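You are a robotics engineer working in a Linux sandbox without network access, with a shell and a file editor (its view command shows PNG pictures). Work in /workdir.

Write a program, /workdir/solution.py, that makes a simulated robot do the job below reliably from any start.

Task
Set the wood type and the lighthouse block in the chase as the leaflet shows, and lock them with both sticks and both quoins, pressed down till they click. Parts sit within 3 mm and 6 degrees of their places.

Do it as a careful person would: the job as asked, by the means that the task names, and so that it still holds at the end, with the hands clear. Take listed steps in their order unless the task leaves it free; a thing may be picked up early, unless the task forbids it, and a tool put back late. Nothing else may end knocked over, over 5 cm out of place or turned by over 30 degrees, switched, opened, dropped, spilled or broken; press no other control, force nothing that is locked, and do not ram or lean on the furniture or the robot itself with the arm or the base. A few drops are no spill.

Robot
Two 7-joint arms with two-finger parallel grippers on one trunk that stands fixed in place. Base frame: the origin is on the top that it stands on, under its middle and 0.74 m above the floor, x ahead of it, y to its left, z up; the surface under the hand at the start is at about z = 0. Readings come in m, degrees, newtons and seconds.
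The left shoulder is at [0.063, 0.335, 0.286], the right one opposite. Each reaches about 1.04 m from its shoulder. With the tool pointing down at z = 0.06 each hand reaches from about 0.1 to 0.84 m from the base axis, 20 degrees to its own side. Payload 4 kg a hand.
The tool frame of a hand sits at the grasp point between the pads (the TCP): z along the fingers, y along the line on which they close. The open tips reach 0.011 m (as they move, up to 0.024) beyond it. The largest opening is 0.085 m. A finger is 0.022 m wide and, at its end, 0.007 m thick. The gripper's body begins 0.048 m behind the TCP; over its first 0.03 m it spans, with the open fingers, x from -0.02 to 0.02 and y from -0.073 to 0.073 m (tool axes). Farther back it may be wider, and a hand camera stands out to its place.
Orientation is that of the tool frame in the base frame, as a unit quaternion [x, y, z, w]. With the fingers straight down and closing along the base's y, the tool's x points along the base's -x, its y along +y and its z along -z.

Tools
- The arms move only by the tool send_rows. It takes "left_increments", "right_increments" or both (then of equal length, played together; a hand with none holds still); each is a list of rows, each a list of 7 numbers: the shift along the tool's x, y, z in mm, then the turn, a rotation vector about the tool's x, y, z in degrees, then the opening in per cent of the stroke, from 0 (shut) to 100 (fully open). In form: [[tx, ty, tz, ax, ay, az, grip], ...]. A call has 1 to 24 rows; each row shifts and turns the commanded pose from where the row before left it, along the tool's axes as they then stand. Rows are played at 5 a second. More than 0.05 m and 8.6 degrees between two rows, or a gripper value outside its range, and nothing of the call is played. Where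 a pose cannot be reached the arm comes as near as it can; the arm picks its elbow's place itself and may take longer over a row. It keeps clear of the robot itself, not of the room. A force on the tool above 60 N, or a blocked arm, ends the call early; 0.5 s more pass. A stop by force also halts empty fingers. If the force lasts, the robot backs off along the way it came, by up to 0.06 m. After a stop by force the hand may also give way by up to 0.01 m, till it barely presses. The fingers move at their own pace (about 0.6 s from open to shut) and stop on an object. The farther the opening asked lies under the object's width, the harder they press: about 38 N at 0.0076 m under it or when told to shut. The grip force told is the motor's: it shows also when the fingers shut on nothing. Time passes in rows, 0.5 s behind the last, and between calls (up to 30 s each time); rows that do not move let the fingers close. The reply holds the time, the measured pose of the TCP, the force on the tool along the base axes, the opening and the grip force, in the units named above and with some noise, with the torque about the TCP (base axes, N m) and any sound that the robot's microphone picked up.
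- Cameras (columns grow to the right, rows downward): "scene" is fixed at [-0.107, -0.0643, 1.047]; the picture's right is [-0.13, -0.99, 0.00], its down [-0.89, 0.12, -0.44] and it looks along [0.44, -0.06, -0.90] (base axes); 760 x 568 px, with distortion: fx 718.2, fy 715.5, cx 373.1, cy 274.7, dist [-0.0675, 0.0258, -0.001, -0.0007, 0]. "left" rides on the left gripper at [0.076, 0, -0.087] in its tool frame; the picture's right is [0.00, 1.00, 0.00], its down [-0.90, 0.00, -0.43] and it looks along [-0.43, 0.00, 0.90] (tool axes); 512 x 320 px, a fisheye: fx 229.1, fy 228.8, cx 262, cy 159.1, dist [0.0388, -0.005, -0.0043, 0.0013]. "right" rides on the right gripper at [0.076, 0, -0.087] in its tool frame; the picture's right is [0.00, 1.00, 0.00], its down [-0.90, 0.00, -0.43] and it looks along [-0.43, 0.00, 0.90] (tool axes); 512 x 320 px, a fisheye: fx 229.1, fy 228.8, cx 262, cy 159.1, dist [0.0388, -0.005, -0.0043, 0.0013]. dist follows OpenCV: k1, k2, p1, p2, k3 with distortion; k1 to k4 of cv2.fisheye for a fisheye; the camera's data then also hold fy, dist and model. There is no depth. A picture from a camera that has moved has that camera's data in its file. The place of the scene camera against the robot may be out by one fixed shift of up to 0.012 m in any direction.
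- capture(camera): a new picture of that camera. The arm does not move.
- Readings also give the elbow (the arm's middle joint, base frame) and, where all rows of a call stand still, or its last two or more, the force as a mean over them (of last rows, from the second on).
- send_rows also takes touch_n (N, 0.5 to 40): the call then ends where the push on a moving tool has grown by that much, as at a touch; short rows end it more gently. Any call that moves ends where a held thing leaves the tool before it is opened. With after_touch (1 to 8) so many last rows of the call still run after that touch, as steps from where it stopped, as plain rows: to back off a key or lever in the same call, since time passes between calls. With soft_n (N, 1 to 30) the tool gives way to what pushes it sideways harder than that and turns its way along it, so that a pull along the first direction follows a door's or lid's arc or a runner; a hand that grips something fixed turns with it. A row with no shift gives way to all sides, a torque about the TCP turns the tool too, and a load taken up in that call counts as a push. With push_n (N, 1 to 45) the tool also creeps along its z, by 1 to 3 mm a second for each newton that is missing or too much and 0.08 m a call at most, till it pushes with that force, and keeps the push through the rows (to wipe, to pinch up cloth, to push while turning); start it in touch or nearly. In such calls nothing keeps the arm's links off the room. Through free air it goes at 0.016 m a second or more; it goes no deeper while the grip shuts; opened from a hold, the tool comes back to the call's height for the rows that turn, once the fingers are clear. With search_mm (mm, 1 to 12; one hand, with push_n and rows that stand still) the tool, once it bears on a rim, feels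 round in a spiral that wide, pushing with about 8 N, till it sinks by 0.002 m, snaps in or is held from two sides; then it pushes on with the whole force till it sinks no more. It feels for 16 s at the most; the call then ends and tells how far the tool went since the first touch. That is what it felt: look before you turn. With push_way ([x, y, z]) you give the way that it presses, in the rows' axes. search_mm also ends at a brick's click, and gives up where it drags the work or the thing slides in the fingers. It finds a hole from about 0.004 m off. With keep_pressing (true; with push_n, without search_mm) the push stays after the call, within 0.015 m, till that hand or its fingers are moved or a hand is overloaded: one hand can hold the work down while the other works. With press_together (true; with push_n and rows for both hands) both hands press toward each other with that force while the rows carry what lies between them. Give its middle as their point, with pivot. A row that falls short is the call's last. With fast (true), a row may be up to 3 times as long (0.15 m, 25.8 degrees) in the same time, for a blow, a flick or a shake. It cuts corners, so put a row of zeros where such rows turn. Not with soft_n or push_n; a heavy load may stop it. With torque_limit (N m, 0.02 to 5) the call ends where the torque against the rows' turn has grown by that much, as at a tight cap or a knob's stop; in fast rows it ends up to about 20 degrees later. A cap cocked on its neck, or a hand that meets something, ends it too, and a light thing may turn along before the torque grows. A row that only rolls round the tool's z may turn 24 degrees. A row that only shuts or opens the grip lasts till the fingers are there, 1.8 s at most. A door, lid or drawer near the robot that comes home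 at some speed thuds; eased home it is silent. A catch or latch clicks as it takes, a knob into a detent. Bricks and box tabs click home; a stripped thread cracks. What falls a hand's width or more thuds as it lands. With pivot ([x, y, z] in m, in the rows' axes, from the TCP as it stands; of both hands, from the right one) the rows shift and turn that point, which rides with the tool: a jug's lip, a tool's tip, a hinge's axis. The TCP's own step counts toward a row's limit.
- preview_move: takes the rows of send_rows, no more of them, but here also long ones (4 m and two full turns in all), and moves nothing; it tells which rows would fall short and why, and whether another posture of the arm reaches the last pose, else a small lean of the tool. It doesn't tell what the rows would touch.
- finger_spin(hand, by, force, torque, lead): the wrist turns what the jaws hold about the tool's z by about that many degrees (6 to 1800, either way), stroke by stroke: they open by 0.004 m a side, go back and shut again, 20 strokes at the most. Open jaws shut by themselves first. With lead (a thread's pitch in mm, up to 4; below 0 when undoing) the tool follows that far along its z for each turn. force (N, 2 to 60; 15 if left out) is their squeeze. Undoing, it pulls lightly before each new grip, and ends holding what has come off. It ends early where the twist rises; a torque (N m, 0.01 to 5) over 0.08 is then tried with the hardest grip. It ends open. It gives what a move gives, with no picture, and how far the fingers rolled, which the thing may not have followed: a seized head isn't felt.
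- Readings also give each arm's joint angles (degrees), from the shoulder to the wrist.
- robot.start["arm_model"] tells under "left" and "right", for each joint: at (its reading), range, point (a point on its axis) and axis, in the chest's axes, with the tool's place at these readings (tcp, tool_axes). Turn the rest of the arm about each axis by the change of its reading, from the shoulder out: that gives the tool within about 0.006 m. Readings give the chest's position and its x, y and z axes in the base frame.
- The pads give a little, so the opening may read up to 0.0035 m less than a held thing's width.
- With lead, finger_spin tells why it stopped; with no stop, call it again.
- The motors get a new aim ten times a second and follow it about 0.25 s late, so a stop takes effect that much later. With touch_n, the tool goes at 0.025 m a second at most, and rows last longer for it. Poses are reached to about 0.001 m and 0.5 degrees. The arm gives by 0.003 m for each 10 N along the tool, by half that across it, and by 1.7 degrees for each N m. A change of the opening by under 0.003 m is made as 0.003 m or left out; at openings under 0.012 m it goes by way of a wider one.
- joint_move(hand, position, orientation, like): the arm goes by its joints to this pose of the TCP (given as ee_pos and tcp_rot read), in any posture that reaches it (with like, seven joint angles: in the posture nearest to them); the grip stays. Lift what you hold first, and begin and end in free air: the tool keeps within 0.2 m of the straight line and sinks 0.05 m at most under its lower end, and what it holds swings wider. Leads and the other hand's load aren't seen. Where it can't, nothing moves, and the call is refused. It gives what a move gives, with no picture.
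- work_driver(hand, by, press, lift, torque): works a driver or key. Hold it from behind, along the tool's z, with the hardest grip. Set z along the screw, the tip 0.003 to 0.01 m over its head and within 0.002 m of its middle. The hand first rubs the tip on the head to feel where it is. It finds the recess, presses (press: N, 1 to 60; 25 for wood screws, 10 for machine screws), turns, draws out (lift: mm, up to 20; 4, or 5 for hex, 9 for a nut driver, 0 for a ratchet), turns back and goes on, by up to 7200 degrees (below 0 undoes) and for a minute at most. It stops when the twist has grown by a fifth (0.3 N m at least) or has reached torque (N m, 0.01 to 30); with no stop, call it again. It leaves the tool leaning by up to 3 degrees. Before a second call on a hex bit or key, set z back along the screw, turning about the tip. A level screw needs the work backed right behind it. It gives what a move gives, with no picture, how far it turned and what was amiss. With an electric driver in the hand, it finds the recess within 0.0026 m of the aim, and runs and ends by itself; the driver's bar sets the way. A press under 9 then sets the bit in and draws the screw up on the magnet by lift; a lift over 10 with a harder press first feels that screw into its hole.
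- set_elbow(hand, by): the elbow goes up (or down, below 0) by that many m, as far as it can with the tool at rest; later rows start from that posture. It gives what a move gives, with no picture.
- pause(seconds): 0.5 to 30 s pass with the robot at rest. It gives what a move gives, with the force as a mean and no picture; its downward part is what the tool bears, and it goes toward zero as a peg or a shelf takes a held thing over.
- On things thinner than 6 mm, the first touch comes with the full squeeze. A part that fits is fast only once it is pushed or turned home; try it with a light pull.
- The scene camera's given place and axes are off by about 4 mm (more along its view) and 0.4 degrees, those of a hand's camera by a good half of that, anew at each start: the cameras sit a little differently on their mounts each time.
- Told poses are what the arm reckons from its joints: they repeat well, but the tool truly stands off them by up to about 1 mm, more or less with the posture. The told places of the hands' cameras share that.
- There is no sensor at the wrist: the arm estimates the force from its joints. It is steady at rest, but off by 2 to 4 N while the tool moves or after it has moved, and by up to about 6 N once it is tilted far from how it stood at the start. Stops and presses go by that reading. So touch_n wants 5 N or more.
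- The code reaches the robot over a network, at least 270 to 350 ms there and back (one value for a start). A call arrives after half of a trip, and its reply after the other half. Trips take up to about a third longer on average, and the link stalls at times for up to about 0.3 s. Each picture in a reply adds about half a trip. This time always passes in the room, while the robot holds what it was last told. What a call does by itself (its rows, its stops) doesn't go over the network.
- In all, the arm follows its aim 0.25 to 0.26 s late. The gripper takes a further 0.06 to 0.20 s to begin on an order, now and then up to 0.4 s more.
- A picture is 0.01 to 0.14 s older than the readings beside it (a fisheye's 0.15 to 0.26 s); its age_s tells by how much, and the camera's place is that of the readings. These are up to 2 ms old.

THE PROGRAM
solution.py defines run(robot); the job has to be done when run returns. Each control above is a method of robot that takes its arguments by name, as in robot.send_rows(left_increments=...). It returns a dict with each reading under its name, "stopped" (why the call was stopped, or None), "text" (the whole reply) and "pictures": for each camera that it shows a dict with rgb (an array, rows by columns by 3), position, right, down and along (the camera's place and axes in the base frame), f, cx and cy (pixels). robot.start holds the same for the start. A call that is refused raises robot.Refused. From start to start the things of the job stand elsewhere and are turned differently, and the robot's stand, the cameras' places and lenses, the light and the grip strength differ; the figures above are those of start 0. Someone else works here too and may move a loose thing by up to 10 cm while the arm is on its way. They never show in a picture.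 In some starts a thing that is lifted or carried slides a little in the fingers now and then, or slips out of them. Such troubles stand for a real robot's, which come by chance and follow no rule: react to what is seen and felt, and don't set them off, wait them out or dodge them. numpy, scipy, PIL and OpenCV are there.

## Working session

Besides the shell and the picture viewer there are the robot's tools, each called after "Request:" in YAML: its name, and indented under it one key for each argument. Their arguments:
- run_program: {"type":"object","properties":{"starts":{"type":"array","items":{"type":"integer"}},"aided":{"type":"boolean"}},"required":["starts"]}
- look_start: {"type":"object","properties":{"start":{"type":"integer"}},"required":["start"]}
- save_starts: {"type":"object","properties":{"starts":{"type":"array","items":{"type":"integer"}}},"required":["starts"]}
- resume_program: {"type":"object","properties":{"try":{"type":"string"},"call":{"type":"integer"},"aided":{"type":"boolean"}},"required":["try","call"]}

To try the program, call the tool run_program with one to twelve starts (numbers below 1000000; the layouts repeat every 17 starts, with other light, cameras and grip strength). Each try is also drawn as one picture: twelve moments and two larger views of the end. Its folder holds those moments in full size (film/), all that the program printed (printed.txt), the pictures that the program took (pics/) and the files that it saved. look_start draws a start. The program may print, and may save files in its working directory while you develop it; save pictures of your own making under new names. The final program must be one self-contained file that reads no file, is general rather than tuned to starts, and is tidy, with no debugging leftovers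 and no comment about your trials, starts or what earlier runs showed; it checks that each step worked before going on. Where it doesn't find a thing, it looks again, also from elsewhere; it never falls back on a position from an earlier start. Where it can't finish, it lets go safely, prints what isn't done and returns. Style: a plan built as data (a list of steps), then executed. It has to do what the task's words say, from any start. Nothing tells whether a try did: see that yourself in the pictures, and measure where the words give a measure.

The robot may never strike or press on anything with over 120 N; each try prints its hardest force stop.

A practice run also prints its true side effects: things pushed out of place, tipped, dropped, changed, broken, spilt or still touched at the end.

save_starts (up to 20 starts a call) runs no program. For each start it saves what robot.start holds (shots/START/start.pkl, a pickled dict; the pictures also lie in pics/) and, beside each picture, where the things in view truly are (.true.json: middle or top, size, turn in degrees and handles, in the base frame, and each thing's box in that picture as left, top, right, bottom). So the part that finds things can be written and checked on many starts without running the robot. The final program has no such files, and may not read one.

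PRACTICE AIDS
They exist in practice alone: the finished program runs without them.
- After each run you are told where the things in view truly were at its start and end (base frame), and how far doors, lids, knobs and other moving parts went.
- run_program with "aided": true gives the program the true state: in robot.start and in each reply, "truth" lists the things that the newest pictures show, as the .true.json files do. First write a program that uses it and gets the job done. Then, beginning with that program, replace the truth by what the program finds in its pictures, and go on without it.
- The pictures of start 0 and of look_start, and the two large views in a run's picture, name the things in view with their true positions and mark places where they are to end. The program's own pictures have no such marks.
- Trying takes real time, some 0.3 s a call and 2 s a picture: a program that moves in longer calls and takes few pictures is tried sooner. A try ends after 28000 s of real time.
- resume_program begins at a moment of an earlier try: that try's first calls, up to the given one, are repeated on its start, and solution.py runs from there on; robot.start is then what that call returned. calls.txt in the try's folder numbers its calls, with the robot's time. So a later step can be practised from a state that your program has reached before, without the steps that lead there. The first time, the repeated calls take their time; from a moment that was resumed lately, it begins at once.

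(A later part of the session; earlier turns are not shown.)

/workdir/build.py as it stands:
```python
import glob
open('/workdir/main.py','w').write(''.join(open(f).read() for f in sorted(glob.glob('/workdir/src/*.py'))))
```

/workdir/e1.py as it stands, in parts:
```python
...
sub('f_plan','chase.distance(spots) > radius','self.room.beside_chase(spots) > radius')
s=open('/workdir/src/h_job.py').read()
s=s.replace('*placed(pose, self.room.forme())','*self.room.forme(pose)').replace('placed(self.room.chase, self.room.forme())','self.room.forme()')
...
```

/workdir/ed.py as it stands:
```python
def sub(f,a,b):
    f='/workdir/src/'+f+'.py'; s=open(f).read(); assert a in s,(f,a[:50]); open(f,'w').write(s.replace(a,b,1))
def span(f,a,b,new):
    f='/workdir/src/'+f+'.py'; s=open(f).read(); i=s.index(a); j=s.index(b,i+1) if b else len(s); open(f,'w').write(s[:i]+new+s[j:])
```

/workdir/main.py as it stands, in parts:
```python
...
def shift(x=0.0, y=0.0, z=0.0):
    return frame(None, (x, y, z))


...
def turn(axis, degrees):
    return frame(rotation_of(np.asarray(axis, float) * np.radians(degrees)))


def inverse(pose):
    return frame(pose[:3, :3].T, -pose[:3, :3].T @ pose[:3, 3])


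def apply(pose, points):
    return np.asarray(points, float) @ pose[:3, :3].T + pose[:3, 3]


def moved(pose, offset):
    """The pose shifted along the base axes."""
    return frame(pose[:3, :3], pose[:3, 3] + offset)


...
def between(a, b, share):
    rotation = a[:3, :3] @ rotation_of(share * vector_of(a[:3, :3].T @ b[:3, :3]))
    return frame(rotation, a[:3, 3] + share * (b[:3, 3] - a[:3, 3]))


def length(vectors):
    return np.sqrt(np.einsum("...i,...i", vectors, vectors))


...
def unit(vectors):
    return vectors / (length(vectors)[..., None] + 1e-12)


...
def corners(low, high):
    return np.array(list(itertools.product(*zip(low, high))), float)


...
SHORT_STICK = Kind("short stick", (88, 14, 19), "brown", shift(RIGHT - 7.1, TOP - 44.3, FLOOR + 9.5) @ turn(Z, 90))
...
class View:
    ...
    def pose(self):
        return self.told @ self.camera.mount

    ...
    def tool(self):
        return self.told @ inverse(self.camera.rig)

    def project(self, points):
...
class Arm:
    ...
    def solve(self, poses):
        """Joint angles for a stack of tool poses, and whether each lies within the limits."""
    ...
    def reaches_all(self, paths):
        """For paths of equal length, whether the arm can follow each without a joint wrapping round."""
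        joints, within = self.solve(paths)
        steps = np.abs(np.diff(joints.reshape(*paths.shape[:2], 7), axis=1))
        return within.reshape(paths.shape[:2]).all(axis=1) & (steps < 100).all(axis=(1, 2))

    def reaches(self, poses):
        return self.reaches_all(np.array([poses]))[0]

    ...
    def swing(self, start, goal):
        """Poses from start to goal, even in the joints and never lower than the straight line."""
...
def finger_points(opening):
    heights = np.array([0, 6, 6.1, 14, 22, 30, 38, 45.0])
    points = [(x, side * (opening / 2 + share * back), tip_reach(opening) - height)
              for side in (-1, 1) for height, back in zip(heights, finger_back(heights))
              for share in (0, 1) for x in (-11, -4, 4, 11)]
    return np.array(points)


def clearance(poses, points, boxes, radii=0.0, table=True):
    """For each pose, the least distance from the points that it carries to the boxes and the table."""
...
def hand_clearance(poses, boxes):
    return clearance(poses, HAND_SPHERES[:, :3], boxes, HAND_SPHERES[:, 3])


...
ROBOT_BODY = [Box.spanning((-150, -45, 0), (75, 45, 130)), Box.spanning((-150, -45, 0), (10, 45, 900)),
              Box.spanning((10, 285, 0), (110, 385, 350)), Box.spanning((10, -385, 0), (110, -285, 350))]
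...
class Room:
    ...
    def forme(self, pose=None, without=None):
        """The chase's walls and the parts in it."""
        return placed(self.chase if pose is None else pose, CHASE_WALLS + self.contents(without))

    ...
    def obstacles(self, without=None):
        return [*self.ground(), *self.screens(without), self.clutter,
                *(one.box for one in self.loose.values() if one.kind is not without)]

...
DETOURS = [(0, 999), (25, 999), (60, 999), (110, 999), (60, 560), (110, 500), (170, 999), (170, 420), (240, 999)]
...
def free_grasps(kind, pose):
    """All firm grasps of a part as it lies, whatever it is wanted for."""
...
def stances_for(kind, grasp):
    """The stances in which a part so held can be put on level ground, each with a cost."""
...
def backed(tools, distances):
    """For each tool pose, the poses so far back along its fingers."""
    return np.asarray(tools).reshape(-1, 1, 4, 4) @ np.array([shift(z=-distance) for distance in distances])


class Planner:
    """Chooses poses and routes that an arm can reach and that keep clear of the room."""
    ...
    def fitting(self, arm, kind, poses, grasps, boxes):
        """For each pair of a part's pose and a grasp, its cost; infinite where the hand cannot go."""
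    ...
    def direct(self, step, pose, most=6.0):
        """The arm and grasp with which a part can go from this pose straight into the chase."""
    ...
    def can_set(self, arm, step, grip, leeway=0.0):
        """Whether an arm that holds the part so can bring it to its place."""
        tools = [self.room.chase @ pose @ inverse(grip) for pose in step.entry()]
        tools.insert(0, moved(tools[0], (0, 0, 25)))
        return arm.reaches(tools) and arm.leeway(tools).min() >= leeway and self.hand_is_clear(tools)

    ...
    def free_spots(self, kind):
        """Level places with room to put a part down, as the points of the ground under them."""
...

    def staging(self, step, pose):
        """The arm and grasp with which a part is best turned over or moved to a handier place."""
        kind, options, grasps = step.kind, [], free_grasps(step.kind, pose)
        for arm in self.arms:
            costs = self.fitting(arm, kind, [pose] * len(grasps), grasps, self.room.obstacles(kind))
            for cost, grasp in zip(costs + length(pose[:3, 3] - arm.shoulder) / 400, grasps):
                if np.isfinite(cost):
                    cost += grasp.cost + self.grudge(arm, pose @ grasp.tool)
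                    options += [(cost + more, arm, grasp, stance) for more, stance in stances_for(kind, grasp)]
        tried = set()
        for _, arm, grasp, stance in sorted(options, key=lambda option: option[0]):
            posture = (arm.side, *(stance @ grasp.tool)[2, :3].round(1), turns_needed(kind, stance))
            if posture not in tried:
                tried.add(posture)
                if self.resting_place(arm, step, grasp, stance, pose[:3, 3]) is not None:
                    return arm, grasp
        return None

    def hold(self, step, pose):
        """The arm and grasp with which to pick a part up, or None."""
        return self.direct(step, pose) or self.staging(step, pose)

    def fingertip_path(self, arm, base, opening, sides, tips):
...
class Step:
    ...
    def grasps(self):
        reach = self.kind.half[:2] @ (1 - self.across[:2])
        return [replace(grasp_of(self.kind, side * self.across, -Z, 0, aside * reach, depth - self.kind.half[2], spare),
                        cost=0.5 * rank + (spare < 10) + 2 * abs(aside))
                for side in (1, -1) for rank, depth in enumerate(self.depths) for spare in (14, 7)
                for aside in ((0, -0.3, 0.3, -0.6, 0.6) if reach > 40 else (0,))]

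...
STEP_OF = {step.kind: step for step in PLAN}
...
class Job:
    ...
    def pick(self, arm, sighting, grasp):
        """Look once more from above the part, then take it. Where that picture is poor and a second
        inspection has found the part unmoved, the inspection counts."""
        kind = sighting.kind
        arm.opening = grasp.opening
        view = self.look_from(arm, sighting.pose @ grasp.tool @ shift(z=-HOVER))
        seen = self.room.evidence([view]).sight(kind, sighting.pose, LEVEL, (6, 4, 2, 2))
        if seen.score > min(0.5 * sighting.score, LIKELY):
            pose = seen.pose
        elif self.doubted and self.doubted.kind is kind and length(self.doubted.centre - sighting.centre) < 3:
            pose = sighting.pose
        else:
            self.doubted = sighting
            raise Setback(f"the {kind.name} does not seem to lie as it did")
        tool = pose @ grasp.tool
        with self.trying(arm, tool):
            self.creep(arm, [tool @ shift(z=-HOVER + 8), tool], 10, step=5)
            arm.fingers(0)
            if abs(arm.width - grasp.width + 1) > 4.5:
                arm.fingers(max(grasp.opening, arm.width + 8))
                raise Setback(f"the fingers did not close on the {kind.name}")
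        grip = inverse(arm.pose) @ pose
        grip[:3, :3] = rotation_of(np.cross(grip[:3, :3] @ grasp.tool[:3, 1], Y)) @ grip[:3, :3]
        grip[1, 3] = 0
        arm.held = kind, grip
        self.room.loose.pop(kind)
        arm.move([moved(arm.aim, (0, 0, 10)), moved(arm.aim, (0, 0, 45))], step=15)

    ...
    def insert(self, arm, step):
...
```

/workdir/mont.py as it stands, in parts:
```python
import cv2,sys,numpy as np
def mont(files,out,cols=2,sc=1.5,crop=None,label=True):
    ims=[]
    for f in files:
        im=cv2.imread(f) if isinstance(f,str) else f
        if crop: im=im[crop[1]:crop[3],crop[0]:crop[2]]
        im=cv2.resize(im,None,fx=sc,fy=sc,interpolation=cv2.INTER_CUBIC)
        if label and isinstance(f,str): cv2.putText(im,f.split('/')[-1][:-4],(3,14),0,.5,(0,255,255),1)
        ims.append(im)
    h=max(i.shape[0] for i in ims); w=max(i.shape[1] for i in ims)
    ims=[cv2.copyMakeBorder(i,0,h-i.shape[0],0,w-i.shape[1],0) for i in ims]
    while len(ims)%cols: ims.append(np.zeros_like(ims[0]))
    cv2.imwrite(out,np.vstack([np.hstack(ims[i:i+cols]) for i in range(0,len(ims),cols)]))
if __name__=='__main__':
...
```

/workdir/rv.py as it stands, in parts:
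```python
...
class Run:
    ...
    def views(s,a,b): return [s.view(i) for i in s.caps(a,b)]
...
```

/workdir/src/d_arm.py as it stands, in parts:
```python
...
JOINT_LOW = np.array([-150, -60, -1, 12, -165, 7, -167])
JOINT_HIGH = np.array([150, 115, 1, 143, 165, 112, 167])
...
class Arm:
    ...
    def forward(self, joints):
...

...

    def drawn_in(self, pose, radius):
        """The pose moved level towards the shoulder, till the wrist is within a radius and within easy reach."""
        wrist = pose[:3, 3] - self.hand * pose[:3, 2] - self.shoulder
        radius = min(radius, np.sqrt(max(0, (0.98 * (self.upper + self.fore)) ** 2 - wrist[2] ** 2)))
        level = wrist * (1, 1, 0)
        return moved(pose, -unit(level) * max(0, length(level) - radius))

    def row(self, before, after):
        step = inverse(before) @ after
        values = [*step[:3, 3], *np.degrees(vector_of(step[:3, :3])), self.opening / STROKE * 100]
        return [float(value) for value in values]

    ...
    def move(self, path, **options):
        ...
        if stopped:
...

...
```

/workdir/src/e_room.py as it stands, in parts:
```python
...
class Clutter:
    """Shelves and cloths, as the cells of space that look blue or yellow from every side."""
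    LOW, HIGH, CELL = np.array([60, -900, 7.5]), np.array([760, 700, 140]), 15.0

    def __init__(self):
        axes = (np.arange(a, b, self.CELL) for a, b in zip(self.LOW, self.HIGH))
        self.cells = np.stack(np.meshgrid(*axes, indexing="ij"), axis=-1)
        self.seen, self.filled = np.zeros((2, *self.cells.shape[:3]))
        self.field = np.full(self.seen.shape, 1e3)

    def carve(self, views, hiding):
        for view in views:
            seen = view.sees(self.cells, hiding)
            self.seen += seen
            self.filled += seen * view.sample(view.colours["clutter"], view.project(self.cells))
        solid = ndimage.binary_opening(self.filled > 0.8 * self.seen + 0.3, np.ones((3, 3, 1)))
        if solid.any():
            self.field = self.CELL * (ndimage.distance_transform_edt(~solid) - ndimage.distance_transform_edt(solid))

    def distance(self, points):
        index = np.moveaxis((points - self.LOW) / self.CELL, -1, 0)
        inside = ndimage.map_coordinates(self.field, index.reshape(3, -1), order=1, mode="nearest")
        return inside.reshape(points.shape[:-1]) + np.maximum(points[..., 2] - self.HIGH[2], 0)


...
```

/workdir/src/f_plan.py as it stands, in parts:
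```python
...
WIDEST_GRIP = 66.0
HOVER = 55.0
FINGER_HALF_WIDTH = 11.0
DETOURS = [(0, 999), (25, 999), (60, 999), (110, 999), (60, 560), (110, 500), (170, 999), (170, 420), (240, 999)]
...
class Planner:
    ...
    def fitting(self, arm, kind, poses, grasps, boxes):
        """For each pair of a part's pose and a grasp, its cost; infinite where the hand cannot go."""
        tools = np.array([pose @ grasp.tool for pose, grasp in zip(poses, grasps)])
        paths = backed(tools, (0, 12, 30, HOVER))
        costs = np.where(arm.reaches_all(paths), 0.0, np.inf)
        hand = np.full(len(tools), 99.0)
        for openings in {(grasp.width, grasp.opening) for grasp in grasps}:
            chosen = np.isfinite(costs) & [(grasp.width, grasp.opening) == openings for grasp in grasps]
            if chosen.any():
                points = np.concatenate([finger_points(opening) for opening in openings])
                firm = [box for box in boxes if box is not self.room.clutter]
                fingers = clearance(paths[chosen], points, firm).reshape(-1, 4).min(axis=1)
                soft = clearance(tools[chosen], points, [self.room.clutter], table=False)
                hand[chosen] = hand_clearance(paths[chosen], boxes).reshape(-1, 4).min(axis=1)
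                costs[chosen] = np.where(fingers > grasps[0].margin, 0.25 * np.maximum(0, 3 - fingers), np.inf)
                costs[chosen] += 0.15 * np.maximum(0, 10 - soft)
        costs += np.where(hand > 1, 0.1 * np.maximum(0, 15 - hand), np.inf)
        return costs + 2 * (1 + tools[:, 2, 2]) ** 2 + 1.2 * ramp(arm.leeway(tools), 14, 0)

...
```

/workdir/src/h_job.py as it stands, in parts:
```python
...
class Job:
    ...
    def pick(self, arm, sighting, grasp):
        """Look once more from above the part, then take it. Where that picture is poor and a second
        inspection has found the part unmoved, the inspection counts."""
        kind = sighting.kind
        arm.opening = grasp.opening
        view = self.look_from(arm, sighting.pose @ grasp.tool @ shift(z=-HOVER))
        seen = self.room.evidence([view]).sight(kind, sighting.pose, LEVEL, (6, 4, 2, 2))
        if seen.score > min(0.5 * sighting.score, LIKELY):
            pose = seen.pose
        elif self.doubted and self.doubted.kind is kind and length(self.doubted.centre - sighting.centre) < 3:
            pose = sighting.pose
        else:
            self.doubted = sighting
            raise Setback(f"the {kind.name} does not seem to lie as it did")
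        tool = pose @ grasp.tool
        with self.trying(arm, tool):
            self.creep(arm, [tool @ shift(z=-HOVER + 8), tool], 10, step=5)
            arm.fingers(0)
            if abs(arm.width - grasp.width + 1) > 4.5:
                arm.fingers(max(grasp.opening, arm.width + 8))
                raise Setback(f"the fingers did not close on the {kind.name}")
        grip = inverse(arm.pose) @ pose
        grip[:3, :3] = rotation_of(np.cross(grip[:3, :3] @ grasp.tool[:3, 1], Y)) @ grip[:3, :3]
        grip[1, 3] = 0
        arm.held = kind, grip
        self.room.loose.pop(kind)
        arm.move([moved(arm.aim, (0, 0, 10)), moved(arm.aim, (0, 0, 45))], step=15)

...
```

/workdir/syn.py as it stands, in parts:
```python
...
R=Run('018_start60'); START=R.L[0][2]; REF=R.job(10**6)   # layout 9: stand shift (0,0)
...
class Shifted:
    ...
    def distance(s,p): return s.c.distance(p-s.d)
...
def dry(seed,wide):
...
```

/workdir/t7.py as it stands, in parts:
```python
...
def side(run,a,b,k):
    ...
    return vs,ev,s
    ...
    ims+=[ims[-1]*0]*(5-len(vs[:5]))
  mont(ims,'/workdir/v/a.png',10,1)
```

```bash
cd /workdir; export OMP_NUM_THREADS=1 OPENBLAS_NUM_THREADS=1; (timeout 560 python syn.py 4 60 > syn_a.log 2>&1 &) ; timeout 560 python syn.py 100 160 wide > syn_b.log 2>&1; sleep 2; for f in syn_a.log syn_b.log; do echo $f $(grep -c OK $f) of $(wc -l < $f); grep -v '\[\]$' $f | cut -c1-330; done
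```

```text
syn_a.log 36 of 38
5 FAIL at short stick [50. 50.] [284. -48.] -33 picks 10 13s ['Setback: no hand can get at the short stick. x18', 'set_free short stick x18']
7 OK [50.  0.] [300. -72.] -178 picks 15 9s ['limit left [ -57.   44.    0.  142.  -45.   56. -176.] x1']
15 OK [50.  0.] [ 319. -110.] 79 picks 19 11s ['limit right [ 75.  42.   0. 143.  47.  57. 176.] x1']
38 FAIL at long stick [  0. -50.] [ 293. -166.] 121 picks 12 6s ['Setback: the left arm has no free route. x21', 'set_aside long stick x3', 'limit left [  79.   71.    0.    0.    0.  109. -109.] x2', 'limit left [  79.   73.    0.    5.   -0.  102. -109.] x1']
syn_b.log 32 of 34
107 OK [-30.   0.] [ 233. -114.] -30 picks 22 23s ['Setback: the right arm has no free route. x2']
109 OK [50.  0.] [ 321. -108.] -125 picks 20 20s ['limit left [ -55.   42.    0.  142.  -47.   57. -176.] x1']
112 FAIL at letter W [ -30. -150.] [ 205. -242.] 118 picks 1 9s ['Setback: no hand reaches into the chase there. x18']
120 OK [  0. 100.] [269.  12.] 16 picks 19 14s ['Setback: the left arm has no free route. x1']
123 FAIL at short stick [-30.  50.] [212. -25.] 152 picks 30 28s ['Setback: no hand reaches into the chase there. x9']
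```

```bash
cd /workdir; export OMP_NUM_THREADS=1 OPENBLAS_NUM_THREADS=1; cat > synv.py <<'E'
from syn import *
import cv2
def top(j,f='/workdir/v/a.png',extra=()):
    S=0.8; im=np.full((int(720*S),int(1400*S),3),235,np.uint8)
    px=lambda p:np.int32(np.c_[(600-p[...,1].ravel())*S,(700-p[...,0].ravel())*S])
    x,y=np.meshgrid(np.arange(0,700,5.),np.arange(-800,600,5.)); P=np.c_[x.ravel(),y.ravel(),0*x.ravel()+20]
    for q in px(P[j.room.clutter.distance(P)<0]): cv2.circle(im,tuple(map(int,q)),2,(200,150,100),-1)
    def box(b,c,t=1): cv2.polylines(im,[cv2.convexHull(px(apply(b.pose,corners(-b.half,b.half))))],True,c,t)
    for b in j.room.boards: box(b,(80,140,190))
    for b in j.room.forme()+ROBOT_BODY: box(b,(90,90,90))
    for b in j.room.easel:
        c=apply(b.pose,corners(-b.half,b.half)); box(b,(0,160,0))
    for k,o in j.room.loose.items(): box(o.box,(0,0,200),2); cv2.putText(im,k.name[-7:],tuple(map(int,px(o.centre)[0])),0,0.4,(0,0,0))
    for p in extra: cv2.circle(im,tuple(map(int,px(p)[0])),3,(255,0,255),-1)
    cv2.imwrite(f,im)
E
cat > s1.py <<'E'
from synv import *
j=dry(5,False); top(j); k=SHORT_STICK; p=j.room.loose[k].pose; print(p.round(2))
pl=j.planner; g=free_grasps(k,p); print(len(g))
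for a in j.arms:
    c=pl.fitting(a,k,[p]*len(g),g,j.room.obstacles(k)); print(a.side,np.isfinite(c).sum(),a.reaches_all(backed(np.array([p@x.tool for x in g]),(0,55))).sum())
    ok=[x for x,cc in zip(g,c) if np.isfinite(cc)]; print([(len(stances_for(k,x))) for x in ok][:30])
print(len(pl.free_spots(k)[0]))
for a in j.arms: print([pl.can_set(a,STEP_OF[k],inverse(x.tool),2.0) for x in STEP_OF[k].grasps()])
E
python s1.py
```

```text
5 FAIL at short stick [50. 50.] [284. -48.] -33 picks 10 15s ['Setback: no hand can get at the short stick. x18', 'set_free short stick x18']
[[   0.98    0.2     0.    489.91]
 [  -0.2     0.98    0.   -443.88]
 [   0.      0.      1.      9.5 ]
 [   0.      0.      0.      1.  ]]
1372
left 0 28
[]
right 0 248
[]
99
[np.True_, np.True_, np.True_, np.True_, np.True_, np.True_, np.True_, np.True_, np.True_, np.True_, np.True_, np.True_, np.True_, np.True_, np.True_, np.True_, np.True_, np.True_, np.True_, np.True_]
[np.True_, np.False_, np.True_, np.False_, np.True_, np.True_, np.False_, np.True_, np.False_, np.True_, np.True_, np.True_, np.True_, np.True_, np.True_, np.True_, np.True_, np.True_, np.True_, np.True_]
```

View /workdir/v/a.png

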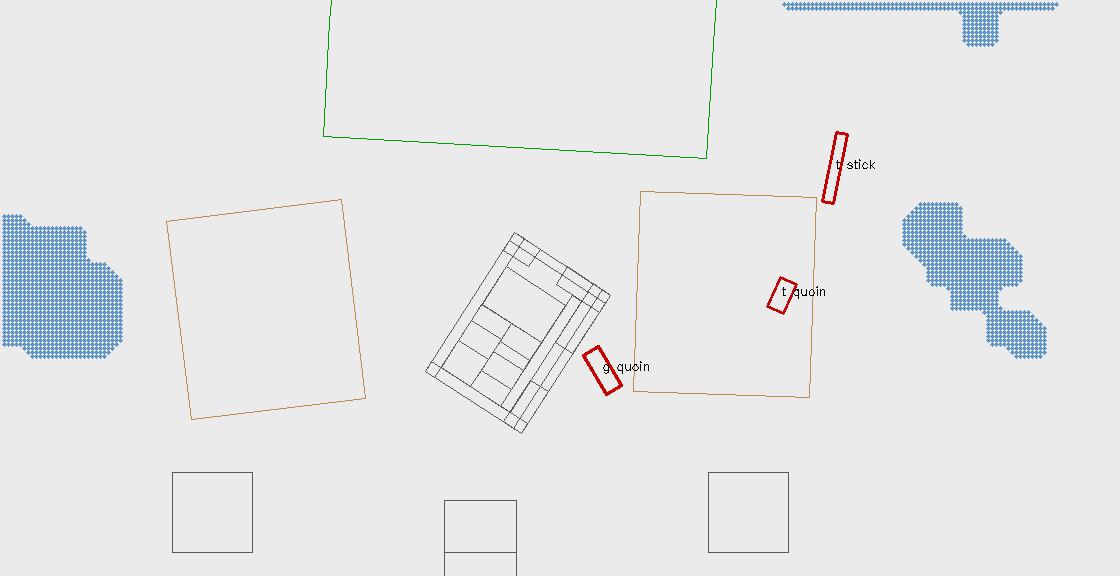

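```bash
cd /workdir && export OMP_NUM_THREADS=1 OPENBLAS_NUM_THREADS=1; cat > s1.py <<'E'
from synv import *
j=J(5,False); k=SHORT_STICK; p=j.room.loose[k].pose
pl=j.planner; a=j.arms[1]; g=STEP_OF[k].grasps()[0]; t=backed(p@g.tool,(0,12,30,55))[0]
for b in j.room.obstacles(k): print(type(b).__name__,clearance(t,finger_points(g.opening),[b]).round(),hand_clearance(t,[b]).round()) if min(clearance(t,finger_points(g.opening),[b],table=False).min(),hand_clearance(t,[b]).min())<15 else 0
c=REF.room.clutter; solid=c.field<0
for z in range(solid.shape[2]):
    P=c.cells[:,:,z][solid[:,:,z]]; P=P[(P[:,1]<-300)&(P[:,0]>400)&(P[:,1]>-620)]
    print(c.cells[0,0,z,2],len(P),P[:,:2].min(0) if len(P) else '',P[:,:2].max(0) if len(P) else '')
E
python s1.py
```

```text
7.5 91 [ 660. -615.] [ 750. -435.]
22.5 104 [ 645. -615.] [ 750. -435.]
37.5 118 [ 630. -615.] [ 750. -420.]
52.5 132 [ 615. -615.] [ 750. -420.]
67.5 156 [ 585. -615.] [ 750. -420.]
82.5 154 [ 570. -615.] [ 735. -420.]
97.5 148 [ 555. -615.] [ 705. -405.]
112.5 134 [ 540. -615.] [ 675. -405.]
127.5 131 [ 510. -615.] [ 645. -405.]
```

```bash
cd /workdir && export OMP_NUM_THREADS=1 OPENBLAS_NUM_THREADS=1; cat > s1.py <<'E'
from synv import *
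j=J(5,False); k=SHORT_STICK; p=j.room.loose[k].pose
pl=j.planner; a=j.arms[1]; G=STEP_OF[k].grasps(); print(p[:3,3],a.shoulder,a.upper,a.fore,a.hand)
for g in G[:1]+G[10:11]:
    t=backed(p@g.tool,(0,12,30,55))[0]; print(a.solve(t)); print(pl.fitting(a,k,[p],[g],j.room.obstacles(k)))
g=free_grasps(k,p); T=np.array([p@x.tool for x in g]); ok=a.reaches_all(backed(T,(0,12,30,55))); print(ok.sum())
B=j.room.obstacles(k)
for b in B:
    h=hand_clearance(T[ok],[b]); f=np.array([clearance(t,finger_points(x.opening),[b],table=False)[0] for t,x,o in zip(T,g,ok) if o])
    if min(h.min(),f.min())<5: print(type(b).__name__,(h<1).sum(),(f<1.5).sum())
print(np.unique(T[ok][:,2,2].round(2)),np.unique(T[ok][:,0,2].round(2)))
E
python s1.py
```

```text
[ 489.91 -443.88    9.5 ] [  60.  -330.   285.8] 420.85294343749104 314.4393264208534 309.5004038769578
(array([[ -14.84,   39.84,    0.  ,  106.32,   -0.  ,   33.84, -176.6 ],
       [ -14.84,   38.44,    0.  ,  105.95,   -0.  ,   35.61, -176.6 ],
       [ -14.84,   36.41,    0.  ,  105.28,   -0.  ,   38.31, -176.6 ],
       [ -14.84,   33.72,    0.  ,  104.11,   -0.  ,   42.17, -176.6 ]]), array([False, False, False, False]))
[inf]
(array([[-14.84,  39.84,   0.  , 106.32,  -0.  ,  33.84,   3.4 ],
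       [-14.84,  38.44,   0.  , 105.95,  -0.  ,  35.61,   3.4 ],
       [-14.84,  36.41,   0.  , 105.28,  -0.  ,  38.31,   3.4 ],
       [-14.84,  33.72,   0.  , 104.11,  -0.  ,  42.17,   3.4 ]]), array([ True,  True,  True,  True]))
[inf]
248
Box 0 14
Shifted 248 0
[-1.   -0.97 -0.87 -0.71] [-0.69 -0.49 -0.25  0.    0.25]
```

```bash
cd /workdir && cat ed.py && python - <<'E'
from ed import *
sub('src/e_room.py','''    """Shelves and cloths, as the cells of space that look blue or yellow from every side."""''','''    """Shelves and cloths, as the cells of space that look blue or yellow from every side and have a foot nearby."""''')
sub('src/e_room.py','''np.ones((3, 3, 1)))
        if solid''','''np.ones((3, 3, 1)))
        solid &= ndimage.binary_dilation(solid[:, :, :2].any(axis=2), np.ones((9, 9)))[..., None]
        if solid''')
sub('src/f_plan.py','''        costs = np.where(arm.reaches_all(paths), 0.0, np.inf)''','''        lifted = (shift(z=LIFT) @ tools)[:, None]
        costs = np.where(arm.reaches_all(np.concatenate([lifted, paths], axis=1)), 0.0, np.inf)''')
sub('src/f_plan.py','HOVER = 55.0\n','HOVER, LIFT = 55.0, 45.0\n')
sub('src/h_job.py','arm.move([moved(arm.aim, (0, 0, 10)), moved(arm.aim, (0, 0, 45))], step=15)','arm.move([moved(arm.aim, (0, 0, 10)), moved(arm.aim, (0, 0, LIFT))], step=15)')
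span('src/d_arm.py','    def drawn_in(','    def row(','''    def drawn_in(self, pose, radius):
        """The pose moved level towards the shoulder till the wrist is within a radius, and kept off the joints' limits."""
        wrist = pose[:3, 3] - self.hand * pose[:3, 2] - self.shoulder
        radius = min(radius, np.sqrt(max(0, (0.98 * (self.upper + self.fore)) ** 2 - wrist[2] ** 2)))
        level = wrist * (1, 1, 0)
        joints = self.solve(moved(pose, -unit(level) * max(0, length(level) - radius)))[0][0]
        return self.forward(np.clip(joints, JOINT_LOW + 1, JOINT_HIGH - 1))

''')
E
grep -n "def drawn_in" -A10 src/d_arm.py; python build.py; python - <<'E'
from syn import *
c=REF.room.clutter; c.carve([],[]); solid=c.field<0
for z in range(0,solid.shape[2],2):
    for lo,hi in((-620,-300),(200,520)):
        P=c.cells[:,:,z][solid[:,:,z]]; P=P[(P[:,1]<hi)&(P[:,0]>480)&(P[:,1]>lo)]
        print(c.cells[0,0,z,2],len(P),P[:,:2].min(0) if len(P) else '',P[:,:2].max(0) if len(P) else '',end=' | ')
    print()
E
```

```text
def sub(f,a,b):
    f='/workdir/src/'+f+'.py'; s=open(f).read(); assert a in s,(f,a[:50]); open(f,'w').write(s.replace(a,b,1))
def span(f,a,b,new):
    f='/workdir/src/'+f+'.py'; s=open(f).read(); i=s.index(a); j=s.index(b,i+1) if b else len(s); open(f,'w').write(s[:i]+new+s[j:])
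100:    def drawn_in(self, pose, radius):
101-        """The pose moved level towards the shoulder, till the wrist is within a radius and within easy reach."""
102-        wrist = pose[:3, 3] - self.hand * pose[:3, 2] - self.shoulder
103-        radius = min(radius, np.sqrt(max(0, (0.98 * (self.upper + self.fore)) ** 2 - wrist[2] ** 2)))
104-        level = wrist * (1, 1, 0)
105-        return moved(pose, -unit(level) * max(0, length(level) - radius))
106-
107-    def row(self, before, after):
108-        step = inverse(before) @ after
109-        values = [*step[:3, 3], *np.degrees(vector_of(step[:3, :3])), self.opening / STROKE * 100]
110-        return [float(value) for value in values]
7.5 91 [ 660. -615.] [ 750. -435.] | 7.5 112 [675. 225.] [750. 510.] | 
37.5 118 [ 630. -615.] [ 750. -420.] | 37.5 145 [645. 240.] [750. 510.] | 
67.5 156 [ 585. -615.] [ 750. -420.] | 67.5 188 [600. 225.] [750. 510.] | 
97.5 148 [ 555. -615.] [ 705. -405.] | 97.5 167 [570. 210.] [705. 510.] | 
127.5 131 [ 510. -615.] [ 645. -405.] | 127.5 137 [525. 210.] [630. 510.] | Traceback (most recent call last):
  File "<stdin>", line 2, in <module>
  File "/workdir/ed.py", line 2, in sub
    f='/workdir/src/'+f+'.py'; s=open(f).read(); assert a in s,(f,a[:50]); open(f,'w').write(s.replace(a,b,1))
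                                 ~~~~^^^
FileNotFoundError: [Errno 2] No such file or directory: '/workdir/src/src/e_room.py.py'
```

View /workdir/runs/018_start60/film/01_53s.png

```text
The path /workdir/runs/018_start60/film/01_53s.png does not exist. Please provide a valid path.
```

```bash
cd /workdir && python - <<'E'
from ed import *
sub('e_room','''    """Shelves and cloths, as the cells of space that look blue or yellow from every side."""''','''    """Shelves and cloths, as the cells of space that look blue or yellow from every side and have a foot nearby."""''')
sub('e_room','''np.ones((3, 3, 1)))
        if solid''','''np.ones((3, 3, 1)))
        solid &= ndimage.binary_dilation(solid[:, :, :2].any(axis=2), np.ones((9, 9)))[..., None]
        if solid''')
sub('f_plan','''        costs = np.where(arm.reaches_all(paths), 0.0, np.inf)''','''        lifted = (shift(z=LIFT) @ tools)[:, None]
        costs = np.where(arm.reaches_all(np.concatenate([lifted, paths], axis=1)), 0.0, np.inf)''')
sub('f_plan','HOVER = 55.0\n','HOVER, LIFT = 55.0, 45.0\n')
sub('h_job','arm.move([moved(arm.aim, (0, 0, 10)), moved(arm.aim, (0, 0, 45))], step=15)','arm.move([moved(arm.aim, (0, 0, 10)), moved(arm.aim, (0, 0, LIFT))], step=15)')
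span('d_arm','    def drawn_in(','    def row(','''    def drawn_in(self, pose, radius):
        """The pose moved level towards the shoulder till the wrist is within a radius, and off the joints' limits."""
        wrist = pose[:3, 3] - self.hand * pose[:3, 2] - self.shoulder
        radius = min(radius, np.sqrt(max(0, (0.98 * (self.upper + self.fore)) ** 2 - wrist[2] ** 2)))
        level = wrist * (1, 1, 0)
        joints = self.solve(moved(pose, -unit(level) * max(0, length(level) - radius)))[0][0]
        return self.forward(np.clip(joints, JOINT_LOW + 1, JOINT_HIGH - 1))

''')
E
python build.py; python - <<'E'
from syn import *
c=REF.room.clutter; c.carve([],[]); solid=c.field<0
for z in range(0,solid.shape[2],2):
    for lo,hi in((-620,-300),(200,520)):
        P=c.cells[:,:,z][solid[:,:,z]]; P=P[(P[:,1]<hi)&(P[:,0]>480)&(P[:,1]>lo)]
        print(c.cells[0,0,z,2],len(P),P[:,:2].min(0) if len(P) else '',P[:,:2].max(0) if len(P) else '',end=' | ')
    print()
E
ls runs/018_start60/film; python - <<'E'
import sys; sys.path.insert(0,'/workdir')
from syn import *
vs=R.views(0,40)[:10]
from mont import mont
ims=[]
for v in (vs[0],vs[1],vs[5],vs[6]):
    im=v.raw.copy()
    for x,col in((600,(255,0,0)),(660,(0,255,0)),(700,(255,255,0))):
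        for z in (0,135):
            P=np.c_[np.full(60,x),np.linspace(-800,600,60),np.full(60,z)]
            for q in v.project(P):
                if np.isfinite(q).all() and abs(q).max()<2000: cv2.circle(im,(int(q[0]),int(q[1])),1 if z==0 else 2,col,-1)
    ims.append(im)
cv2.imwrite('/workdir/v/a.png',np.vstack([np.hstack(ims[:2]),np.hstack(ims[2:])])[...,::-1])
E
```

```text
7.5 91 [ 660. -615.] [ 750. -435.] | 7.5 112 [675. 225.] [750. 510.] | 
37.5 118 [ 630. -615.] [ 750. -420.] | 37.5 145 [645. 240.] [750. 510.] | 
67.5 156 [ 585. -615.] [ 750. -420.] | 67.5 188 [600. 225.] [750. 510.] | 
97.5 124 [ 555. -615.] [ 705. -405.] | 97.5 127 [600. 210.] [705. 510.] | 
127.5 66 [ 540. -615.] [ 645. -405.] | 127.5 39 [600. 210.] [630. 510.] | 
00_0s.png
01_52s.png
02_94s.png
03_140s.png
04_222s.png
05_311s.png
06_494s.png
07_683s.png
08_897s.png
09_1052s.png
10_1234s.png
11_1423s.png
```

View /workdir/v/a.png

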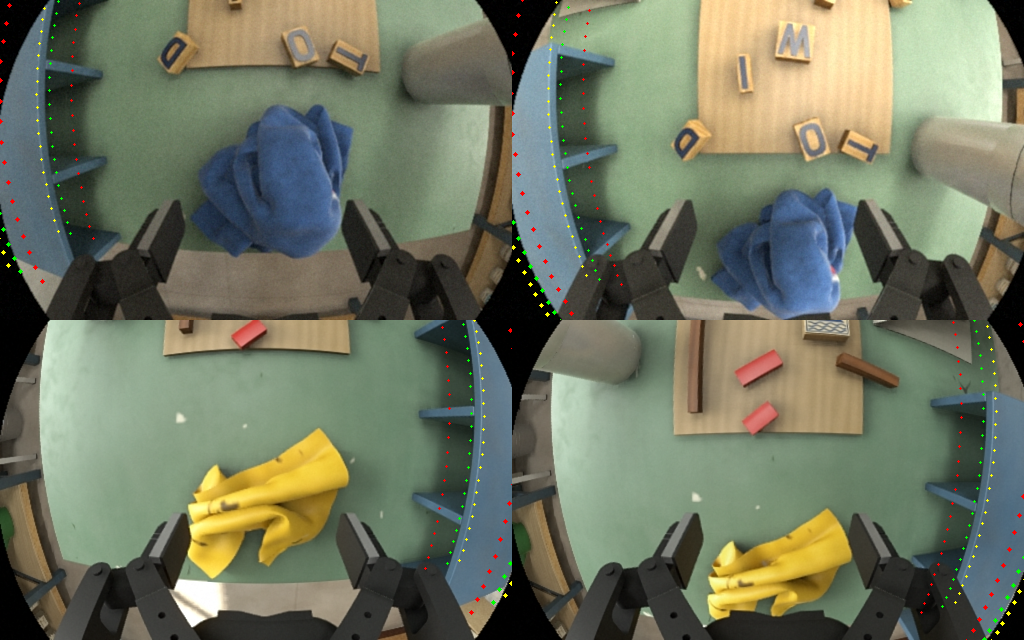

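```bash
cd /workdir && python - <<'E'
from ed import *
sub('e_room',''' from every side and have a foot nearby."""''',''' from every side."""''')
sub('e_room','''        solid &= ndimage.binary_dilation(solid[:, :, :2].any(axis=2), np.ones((9, 9)))[..., None]
''','')
sub('f_plan','''    def staging(self, step, pose):
        """The arm and grasp with which a part is best turned over or moved to a handier place."""
        kind, options, grasps = step.kind, [], free_grasps(step.kind, pose)
''','''    def staging(self, step, pose, skew=0):
        """The arm and grasp with which a part is best turned over or moved to a handier place.

        Fingers that come down with some skew turn the part square as they close.
        """
        kind, options, grasps = step.kind, [], free_grasps(step.kind, pose)
        if skew:
            grasps = [replace(grasp, tool=grasp.tool @ turn(Z, skew), opening=grasp.opening + 7) for grasp in grasps]
''')
sub('f_plan','''        return self.direct(step, pose) or self.staging(step, pose)
''','''        return self.direct(step, pose) or next(
            filter(None, (self.staging(step, pose, skew) for skew in (0, 15, -15))), None)
''')
sub('h_job','grip[:3, :3] @ grasp.tool[:3, 1], Y)','grip[:3, :3] @ grasp.tool[:3, 1].round(), Y)')
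E
python build.py; diff <(cat bak017/src/e_room.py) src/e_room.py; export OMP_NUM_THREADS=1 OPENBLAS_NUM_THREADS=1; python - <<'E'
from syn import *
print(START['arm_model']['left']['range'])
for s,w in((5,0),(38,0),(7,0),(15,0),(107,1),(109,1),(120,1)): dry(s,w)
E
```

```text
[[-175.0, 175.0], [-126.0, 126.0], [-175.0, 175.0], [2.0, 145.0], [-175.0, 175.0], [-117.0, 117.0], [-175.0, 175.0]]
5 OK [50. 50.] [284. -48.] -33 picks 17 19s []
38 FAIL at long stick [  0. -50.] [ 293. -166.] 121 picks 12 12s ['Setback: the left arm has no free route. x21', 'set_aside long stick x3', 'limit left [  79.   71.    0.    0.    0.  109. -109.] x2', 'limit left [  79.   73.    0.    5.   -0.  102. -109.] x1']
7 OK [50.  0.] [300. -72.] -178 picks 15 8s []
15 OK [50.  0.] [ 319. -110.] 79 picks 19 22s []
107 OK [-30.   0.] [ 233. -114.] -30 picks 22 31s []
109 OK [50.  0.] [ 321. -108.] -125 picks 20 29s ['limit left [ -55.   42.    0.  142.  -47.   57. -180.] x1']
120 OK [  0. 100.] [269.  12.] 16 picks 19 30s ['Setback: the left arm has no free route. x1']
```

```bash
cd /workdir; export OMP_NUM_THREADS=1 OPENBLAS_NUM_THREADS=1; cat > s1.py <<'E'
from synv import *
import traceback
f=A.follow
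def fo(s,path,*a,**k):
    n=len(s.job.notes); b=s.aim; f(s,path,*a,**k)
    if len(s.job.notes)>n and not hasattr(s.job,'said'):
        s.job.said=1; print([x.name for x in traceback.extract_stack()[-6:-1]],file=sys.stderr); print(s.solve([b,*path])[0].round(),file=sys.stderr); print(np.array([b,*path])[:,:3,3],file=sys.stderr)
A.follow=fo
r=Planner.route
def ro(s,arm,goal):
    x=r(s,arm,goal)
    if x is None and traceback.extract_stack()[-2].name=='travel' and not hasattr(arm.job,'s2'):
        arm.job.s2=1; print('noroute',[x.name for x in traceback.extract_stack()[-5:-1]],arm.held and arm.held[0].name,arm.solve([arm.aim,goal])[0].round(),arm.aim[:3,3],goal[:3,3],file=sys.stderr)
    return x
Planner.route=ro
for s,w in((38,0),(109,1),(120,1)): j=dry(s,w)
E
python s1.py
```

```text
38 FAIL at long stick [  0. -50.] [ 293. -166.] 121 picks 12 17s ['Setback: the left arm has no free route. x21', 'set_aside long stick x3', 'limit left [  79.   71.    0.    0.    0.  109. -109.] x2', 'limit left [  79.   73.    0.    5.   -0.  102. -109.] x1']
109 OK [50.  0.] [ 321. -108.] -125 picks 20 33s ['limit left [ -55.   42.    0.  142.  -47.   57. -180.] x1']
120 OK [  0. 100.] [269.  12.] 16 picks 19 31s ['Setback: the left arm has no free route. x1']noroute ['advance', 'insert', 'look_from', 'travel'] long stick [[  79.   71.    0.   24.   -0.   86. -109.]
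 [  60.   47.    0.   76.    0.   57.   -1.]] [ 196.11 -367.23   92.28] [ 344.65 -165.49   93.28]
['<module>', 'dry', 'do', 'persist', 'recover']
[[  79.   71.    0.   11.    0.   98. -109.]
 [  79.   73.    0.    5.   -0.  102. -109.]]
[[ 196.11 -367.23  152.28]
 [ 196.11 -367.23  162.28]]
['pick', 'pick', 'look_from', 'travel', 'move']
[[ -55.   54.    0.  141.  -53.   50. -166.]
 [ -55.   30.    0.  141.  -42.   66.  166.]
 [ -54.   29.    0.  140.  -41.   67.  158.]
 [ -52.   29.    0.  140.  -41.   67.  150.]
 [ -50.   29.    0.  139.  -40.   68.  142.]
 [ -49.   28.    0.  138.  -40.   68.  134.]
 [ -47.   28.    0.  137.  -39.   68.  126.]
 [ -45.   28.    0.  136.  -39.   69.  117.]
 [ -43.   28.    0.  135.  -39.   69.  109.]
 [ -42.   27.    0.  134.  -38.   69.  101.]
 [ -40.   27.    0.  133.  -38.   70.   93.]
 [ -38.   27.    0.  132.  -37.   70.   85.]
 [ -37.   27.    0.  131.  -37.   70.   78.]
 [ -35.   27.    0.  131.  -37.   70.   70.]
 [ -33.   26.    0.  130.  -36.   71.   62.]
 [ -31.   26.    0.  129.  -36.   71.   54.]
 [ -30.   26.    0.  128.  -35.   71.   46.]
 [ -28.   26.    0.  127.  -35.   71.   38.]
 [ -26.   26.    0.  126.  -35.   71.   30.]
 [ -25.   26.    0.  125.  -34.   71.   22.]
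 [ -23.   26.    0.  124.  -34.   72.   14.]
 [ -21.   26.    0.  124.  -34.   72.    6.]
 [ -19.   26.    0.  123.  -33.   72.   -1.]
 [ -18.   26.    0.  122.  -33.   72.   -9.]
 [ -16.   26.    0.  121.  -33.   72.  -17.]
 [ -14.   26.    0.  120.  -32.   72.  -25.]
 [ -14.   37.    0.  123.  -36.   60.  -16.]]
[[252.76 277.77  75.44]
 [252.76 277.77 185.44]
 [253.55 277.24 185.44]
 [254.48 276.65 185.44]
 [255.55 275.97 185.44]
 [256.74 275.2  185.44]
 [258.07 274.33 185.44]
 [259.52 273.35 185.44]
 [261.08 272.26 185.44]
 [262.75 271.04 185.44]
 [264.53 269.68 185.44]
 [266.41 268.18 185.44]
 [268.37 266.53 185.44]
 [270.42 264.72 185.44]
 [272.54 262.75 185.44]
 [274.73 260.6  185.44]
 [276.97 258.28 185.44]
 [279.26 255.77 185.44]
 [281.58 253.08 185.44]
 [283.94 250.19 185.44]
 [286.31 247.1  185.44]
 [288.68 243.8  185.44]
 [291.06 240.31 185.44]
 [293.41 236.6  185.44]
 [295.74 232.68 185.44]
 [298.03 228.55 185.44]
 [298.03 228.55 109.36]]
noroute ['advance', 'advance', 'put_down', 'travel'] long quoin [[ 58.  66.   0.  71. -72.  65. 132.]
 [ 72.  71.   0.  35.  18.  98.  36.]] [ 160.51 -339.79   72.34] [ 326.12 -190.66   70.8 ]
```

```bash
cd /workdir && export OMP_NUM_THREADS=1 OPENBLAS_NUM_THREADS=1; cat > s1.py <<'E'
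from synv import *
import traceback
r=Planner.route
def ro(s,arm,goal):
    x=r(s,arm,goal)
    if x is None and traceback.extract_stack()[-2].name=='travel' and not hasattr(arm.job,'s2'):
        arm.job.s2=1; P=lambda *a:print(*a,file=sys.stderr); kind,grip=arm.held; boxes=s.room.obstacles(kind); top(arm.job,extra=[arm.aim[:3,3],goal[:3,3]])
        points=np.r_[finger_points(arm.width),apply(grip,kind.edges.points[::3])]
        for rise,radius in DETOURS:
            floor=min(arm.aim[2,3],goal[2,3])+rise
            start,end=(moved(p,(0,0,max(0,floor-p[2,3]))) for p in (arm.aim,goal))
            if rise: start,end=arm.drawn_in(start,radius),arm.drawn_in(end,radius)
            path=[start,*arm.swing(start,end),goal]
            dense=[between(a,b,t) for a,b in zip([arm.aim,*path],path) for t in (0,.33,.67,1)]
            c=np.array([clearance(dense,points,[b])-8 for b in boxes]); h=np.array([hand_clearance(dense,[b]) for b in boxes])
            P(rise,radius,arm.reaches(path[1:]),'pts',c.min().round(),c.min(1).argmin(),'hand',h.min().round(),h.min(1).argmin(),'first',min(c[:,0].min(),h[:,0].min()).round(),dense[h.min(0).argmin()][:3,3])
        P([(i,type(b).__name__,getattr(b,'pose',np.eye(4))[:3,3].round()) for i,b in enumerate(boxes)][:9])
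        raise SystemExit
    return x
Planner.route=ro
for s,w in((120,1),(38,0)):
    try: j=dry(s,w)
    except SystemExit: pass
E
python s1.py
```

```text
0 999 True pts -16.0 7 hand 28.0 7 first 4.0 [ 138.71 -265.67   71.83]
25 999 True pts -16.0 7 hand 29.0 7 first 4.0 [ 140.82 -266.89   95.8 ]
60 999 True pts -15.0 7 hand 31.0 7 first 4.0 [ 144.57 -268.8   130.8 ]
110 999 True pts -11.0 7 hand 35.0 7 first 4.0 [ 156.76 -267.88  179.97]
60 560 True pts -18.0 7 hand 20.0 7 first 4.0 [ 108.58 -231.04  130.8 ]
110 500 True pts -16.0 7 hand 37.0 7 first 4.0 [ 126.19 -284.29  145.01]
170 999 False pts -5.0 7 hand 41.0 7 first 4.0 [ 156.17 -290.75  237.71]
170 420 True pts -17.0 7 hand 27.0 5 first 4.0 [ 38.06 -87.89 240.8 ]
240 999 False pts -1.0 7 hand 46.0 7 first 4.0 [ 160.51 -339.79  232.11]
[(0, 'Box', array([268., 354., -16.])), (1, 'Box', array([ 265., -254.,  -16.])), (2, 'Box', array([269.,  12., -17.])), (3, 'Box', array([604., -33.,  87.])), (4, 'Box', array([-38.,   0.,  65.])), (5, 'Box', array([-70.,   0., 450.])), (6, 'Box', array([ 60., 335., 175.])), (7, 'Box', array([  60., -335.,  175.])), (8, 'Box', array([177., -14.,  10.]))]
0 999 True pts -3.0 7 hand 38.0 7 first 13.0 [ 196.11 -367.23   92.28]
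25 999 True pts -5.0 7 hand 37.0 7 first 13.0 [ 195.37 -363.44  117.28]
60 999 True pts -9.0 7 hand 36.0 7 first 13.0 [ 193.85 -355.69  152.28]
110 999 True pts -17.0 7 hand 33.0 7 first 13.0 [ 191.07 -341.42  202.28]
60 560 True pts -38.0 7 hand 21.0 7 first 13.0 [ 176.8  -268.33  132.48]
110 500 True pts -32.0 7 hand 25.0 7 first 13.0 [ 182.8  -299.09  128.58]
170 999 True pts -26.0 7 hand 30.0 7 first 13.0 [ 186.69 -319.01  262.28]
170 420 True pts -37.0 7 hand 21.0 7 first 13.0 [ 177.75 -273.17  148.38]
240 999 True pts -34.0 7 hand 31.0 7 first 13.0 [ 185.32 -311.97  253.08]
[(0, 'Box', array([270., 183., -16.])), (1, 'Box', array([ 268., -407.,  -16.])), (2, 'Box', array([ 293., -166.,  -17.])), (3, 'Box', array([ 610., -115.,   87.])), (4, 'Box', array([-38.,   0.,  65.])), (5, 'Box', array([-70.,   0., 450.])), (6, 'Box', array([ 60., 335., 175.])), (7, 'Box', array([  60., -335.,  175.])), (8, 'Box', array([ 342., -248.,   10.]))]
```

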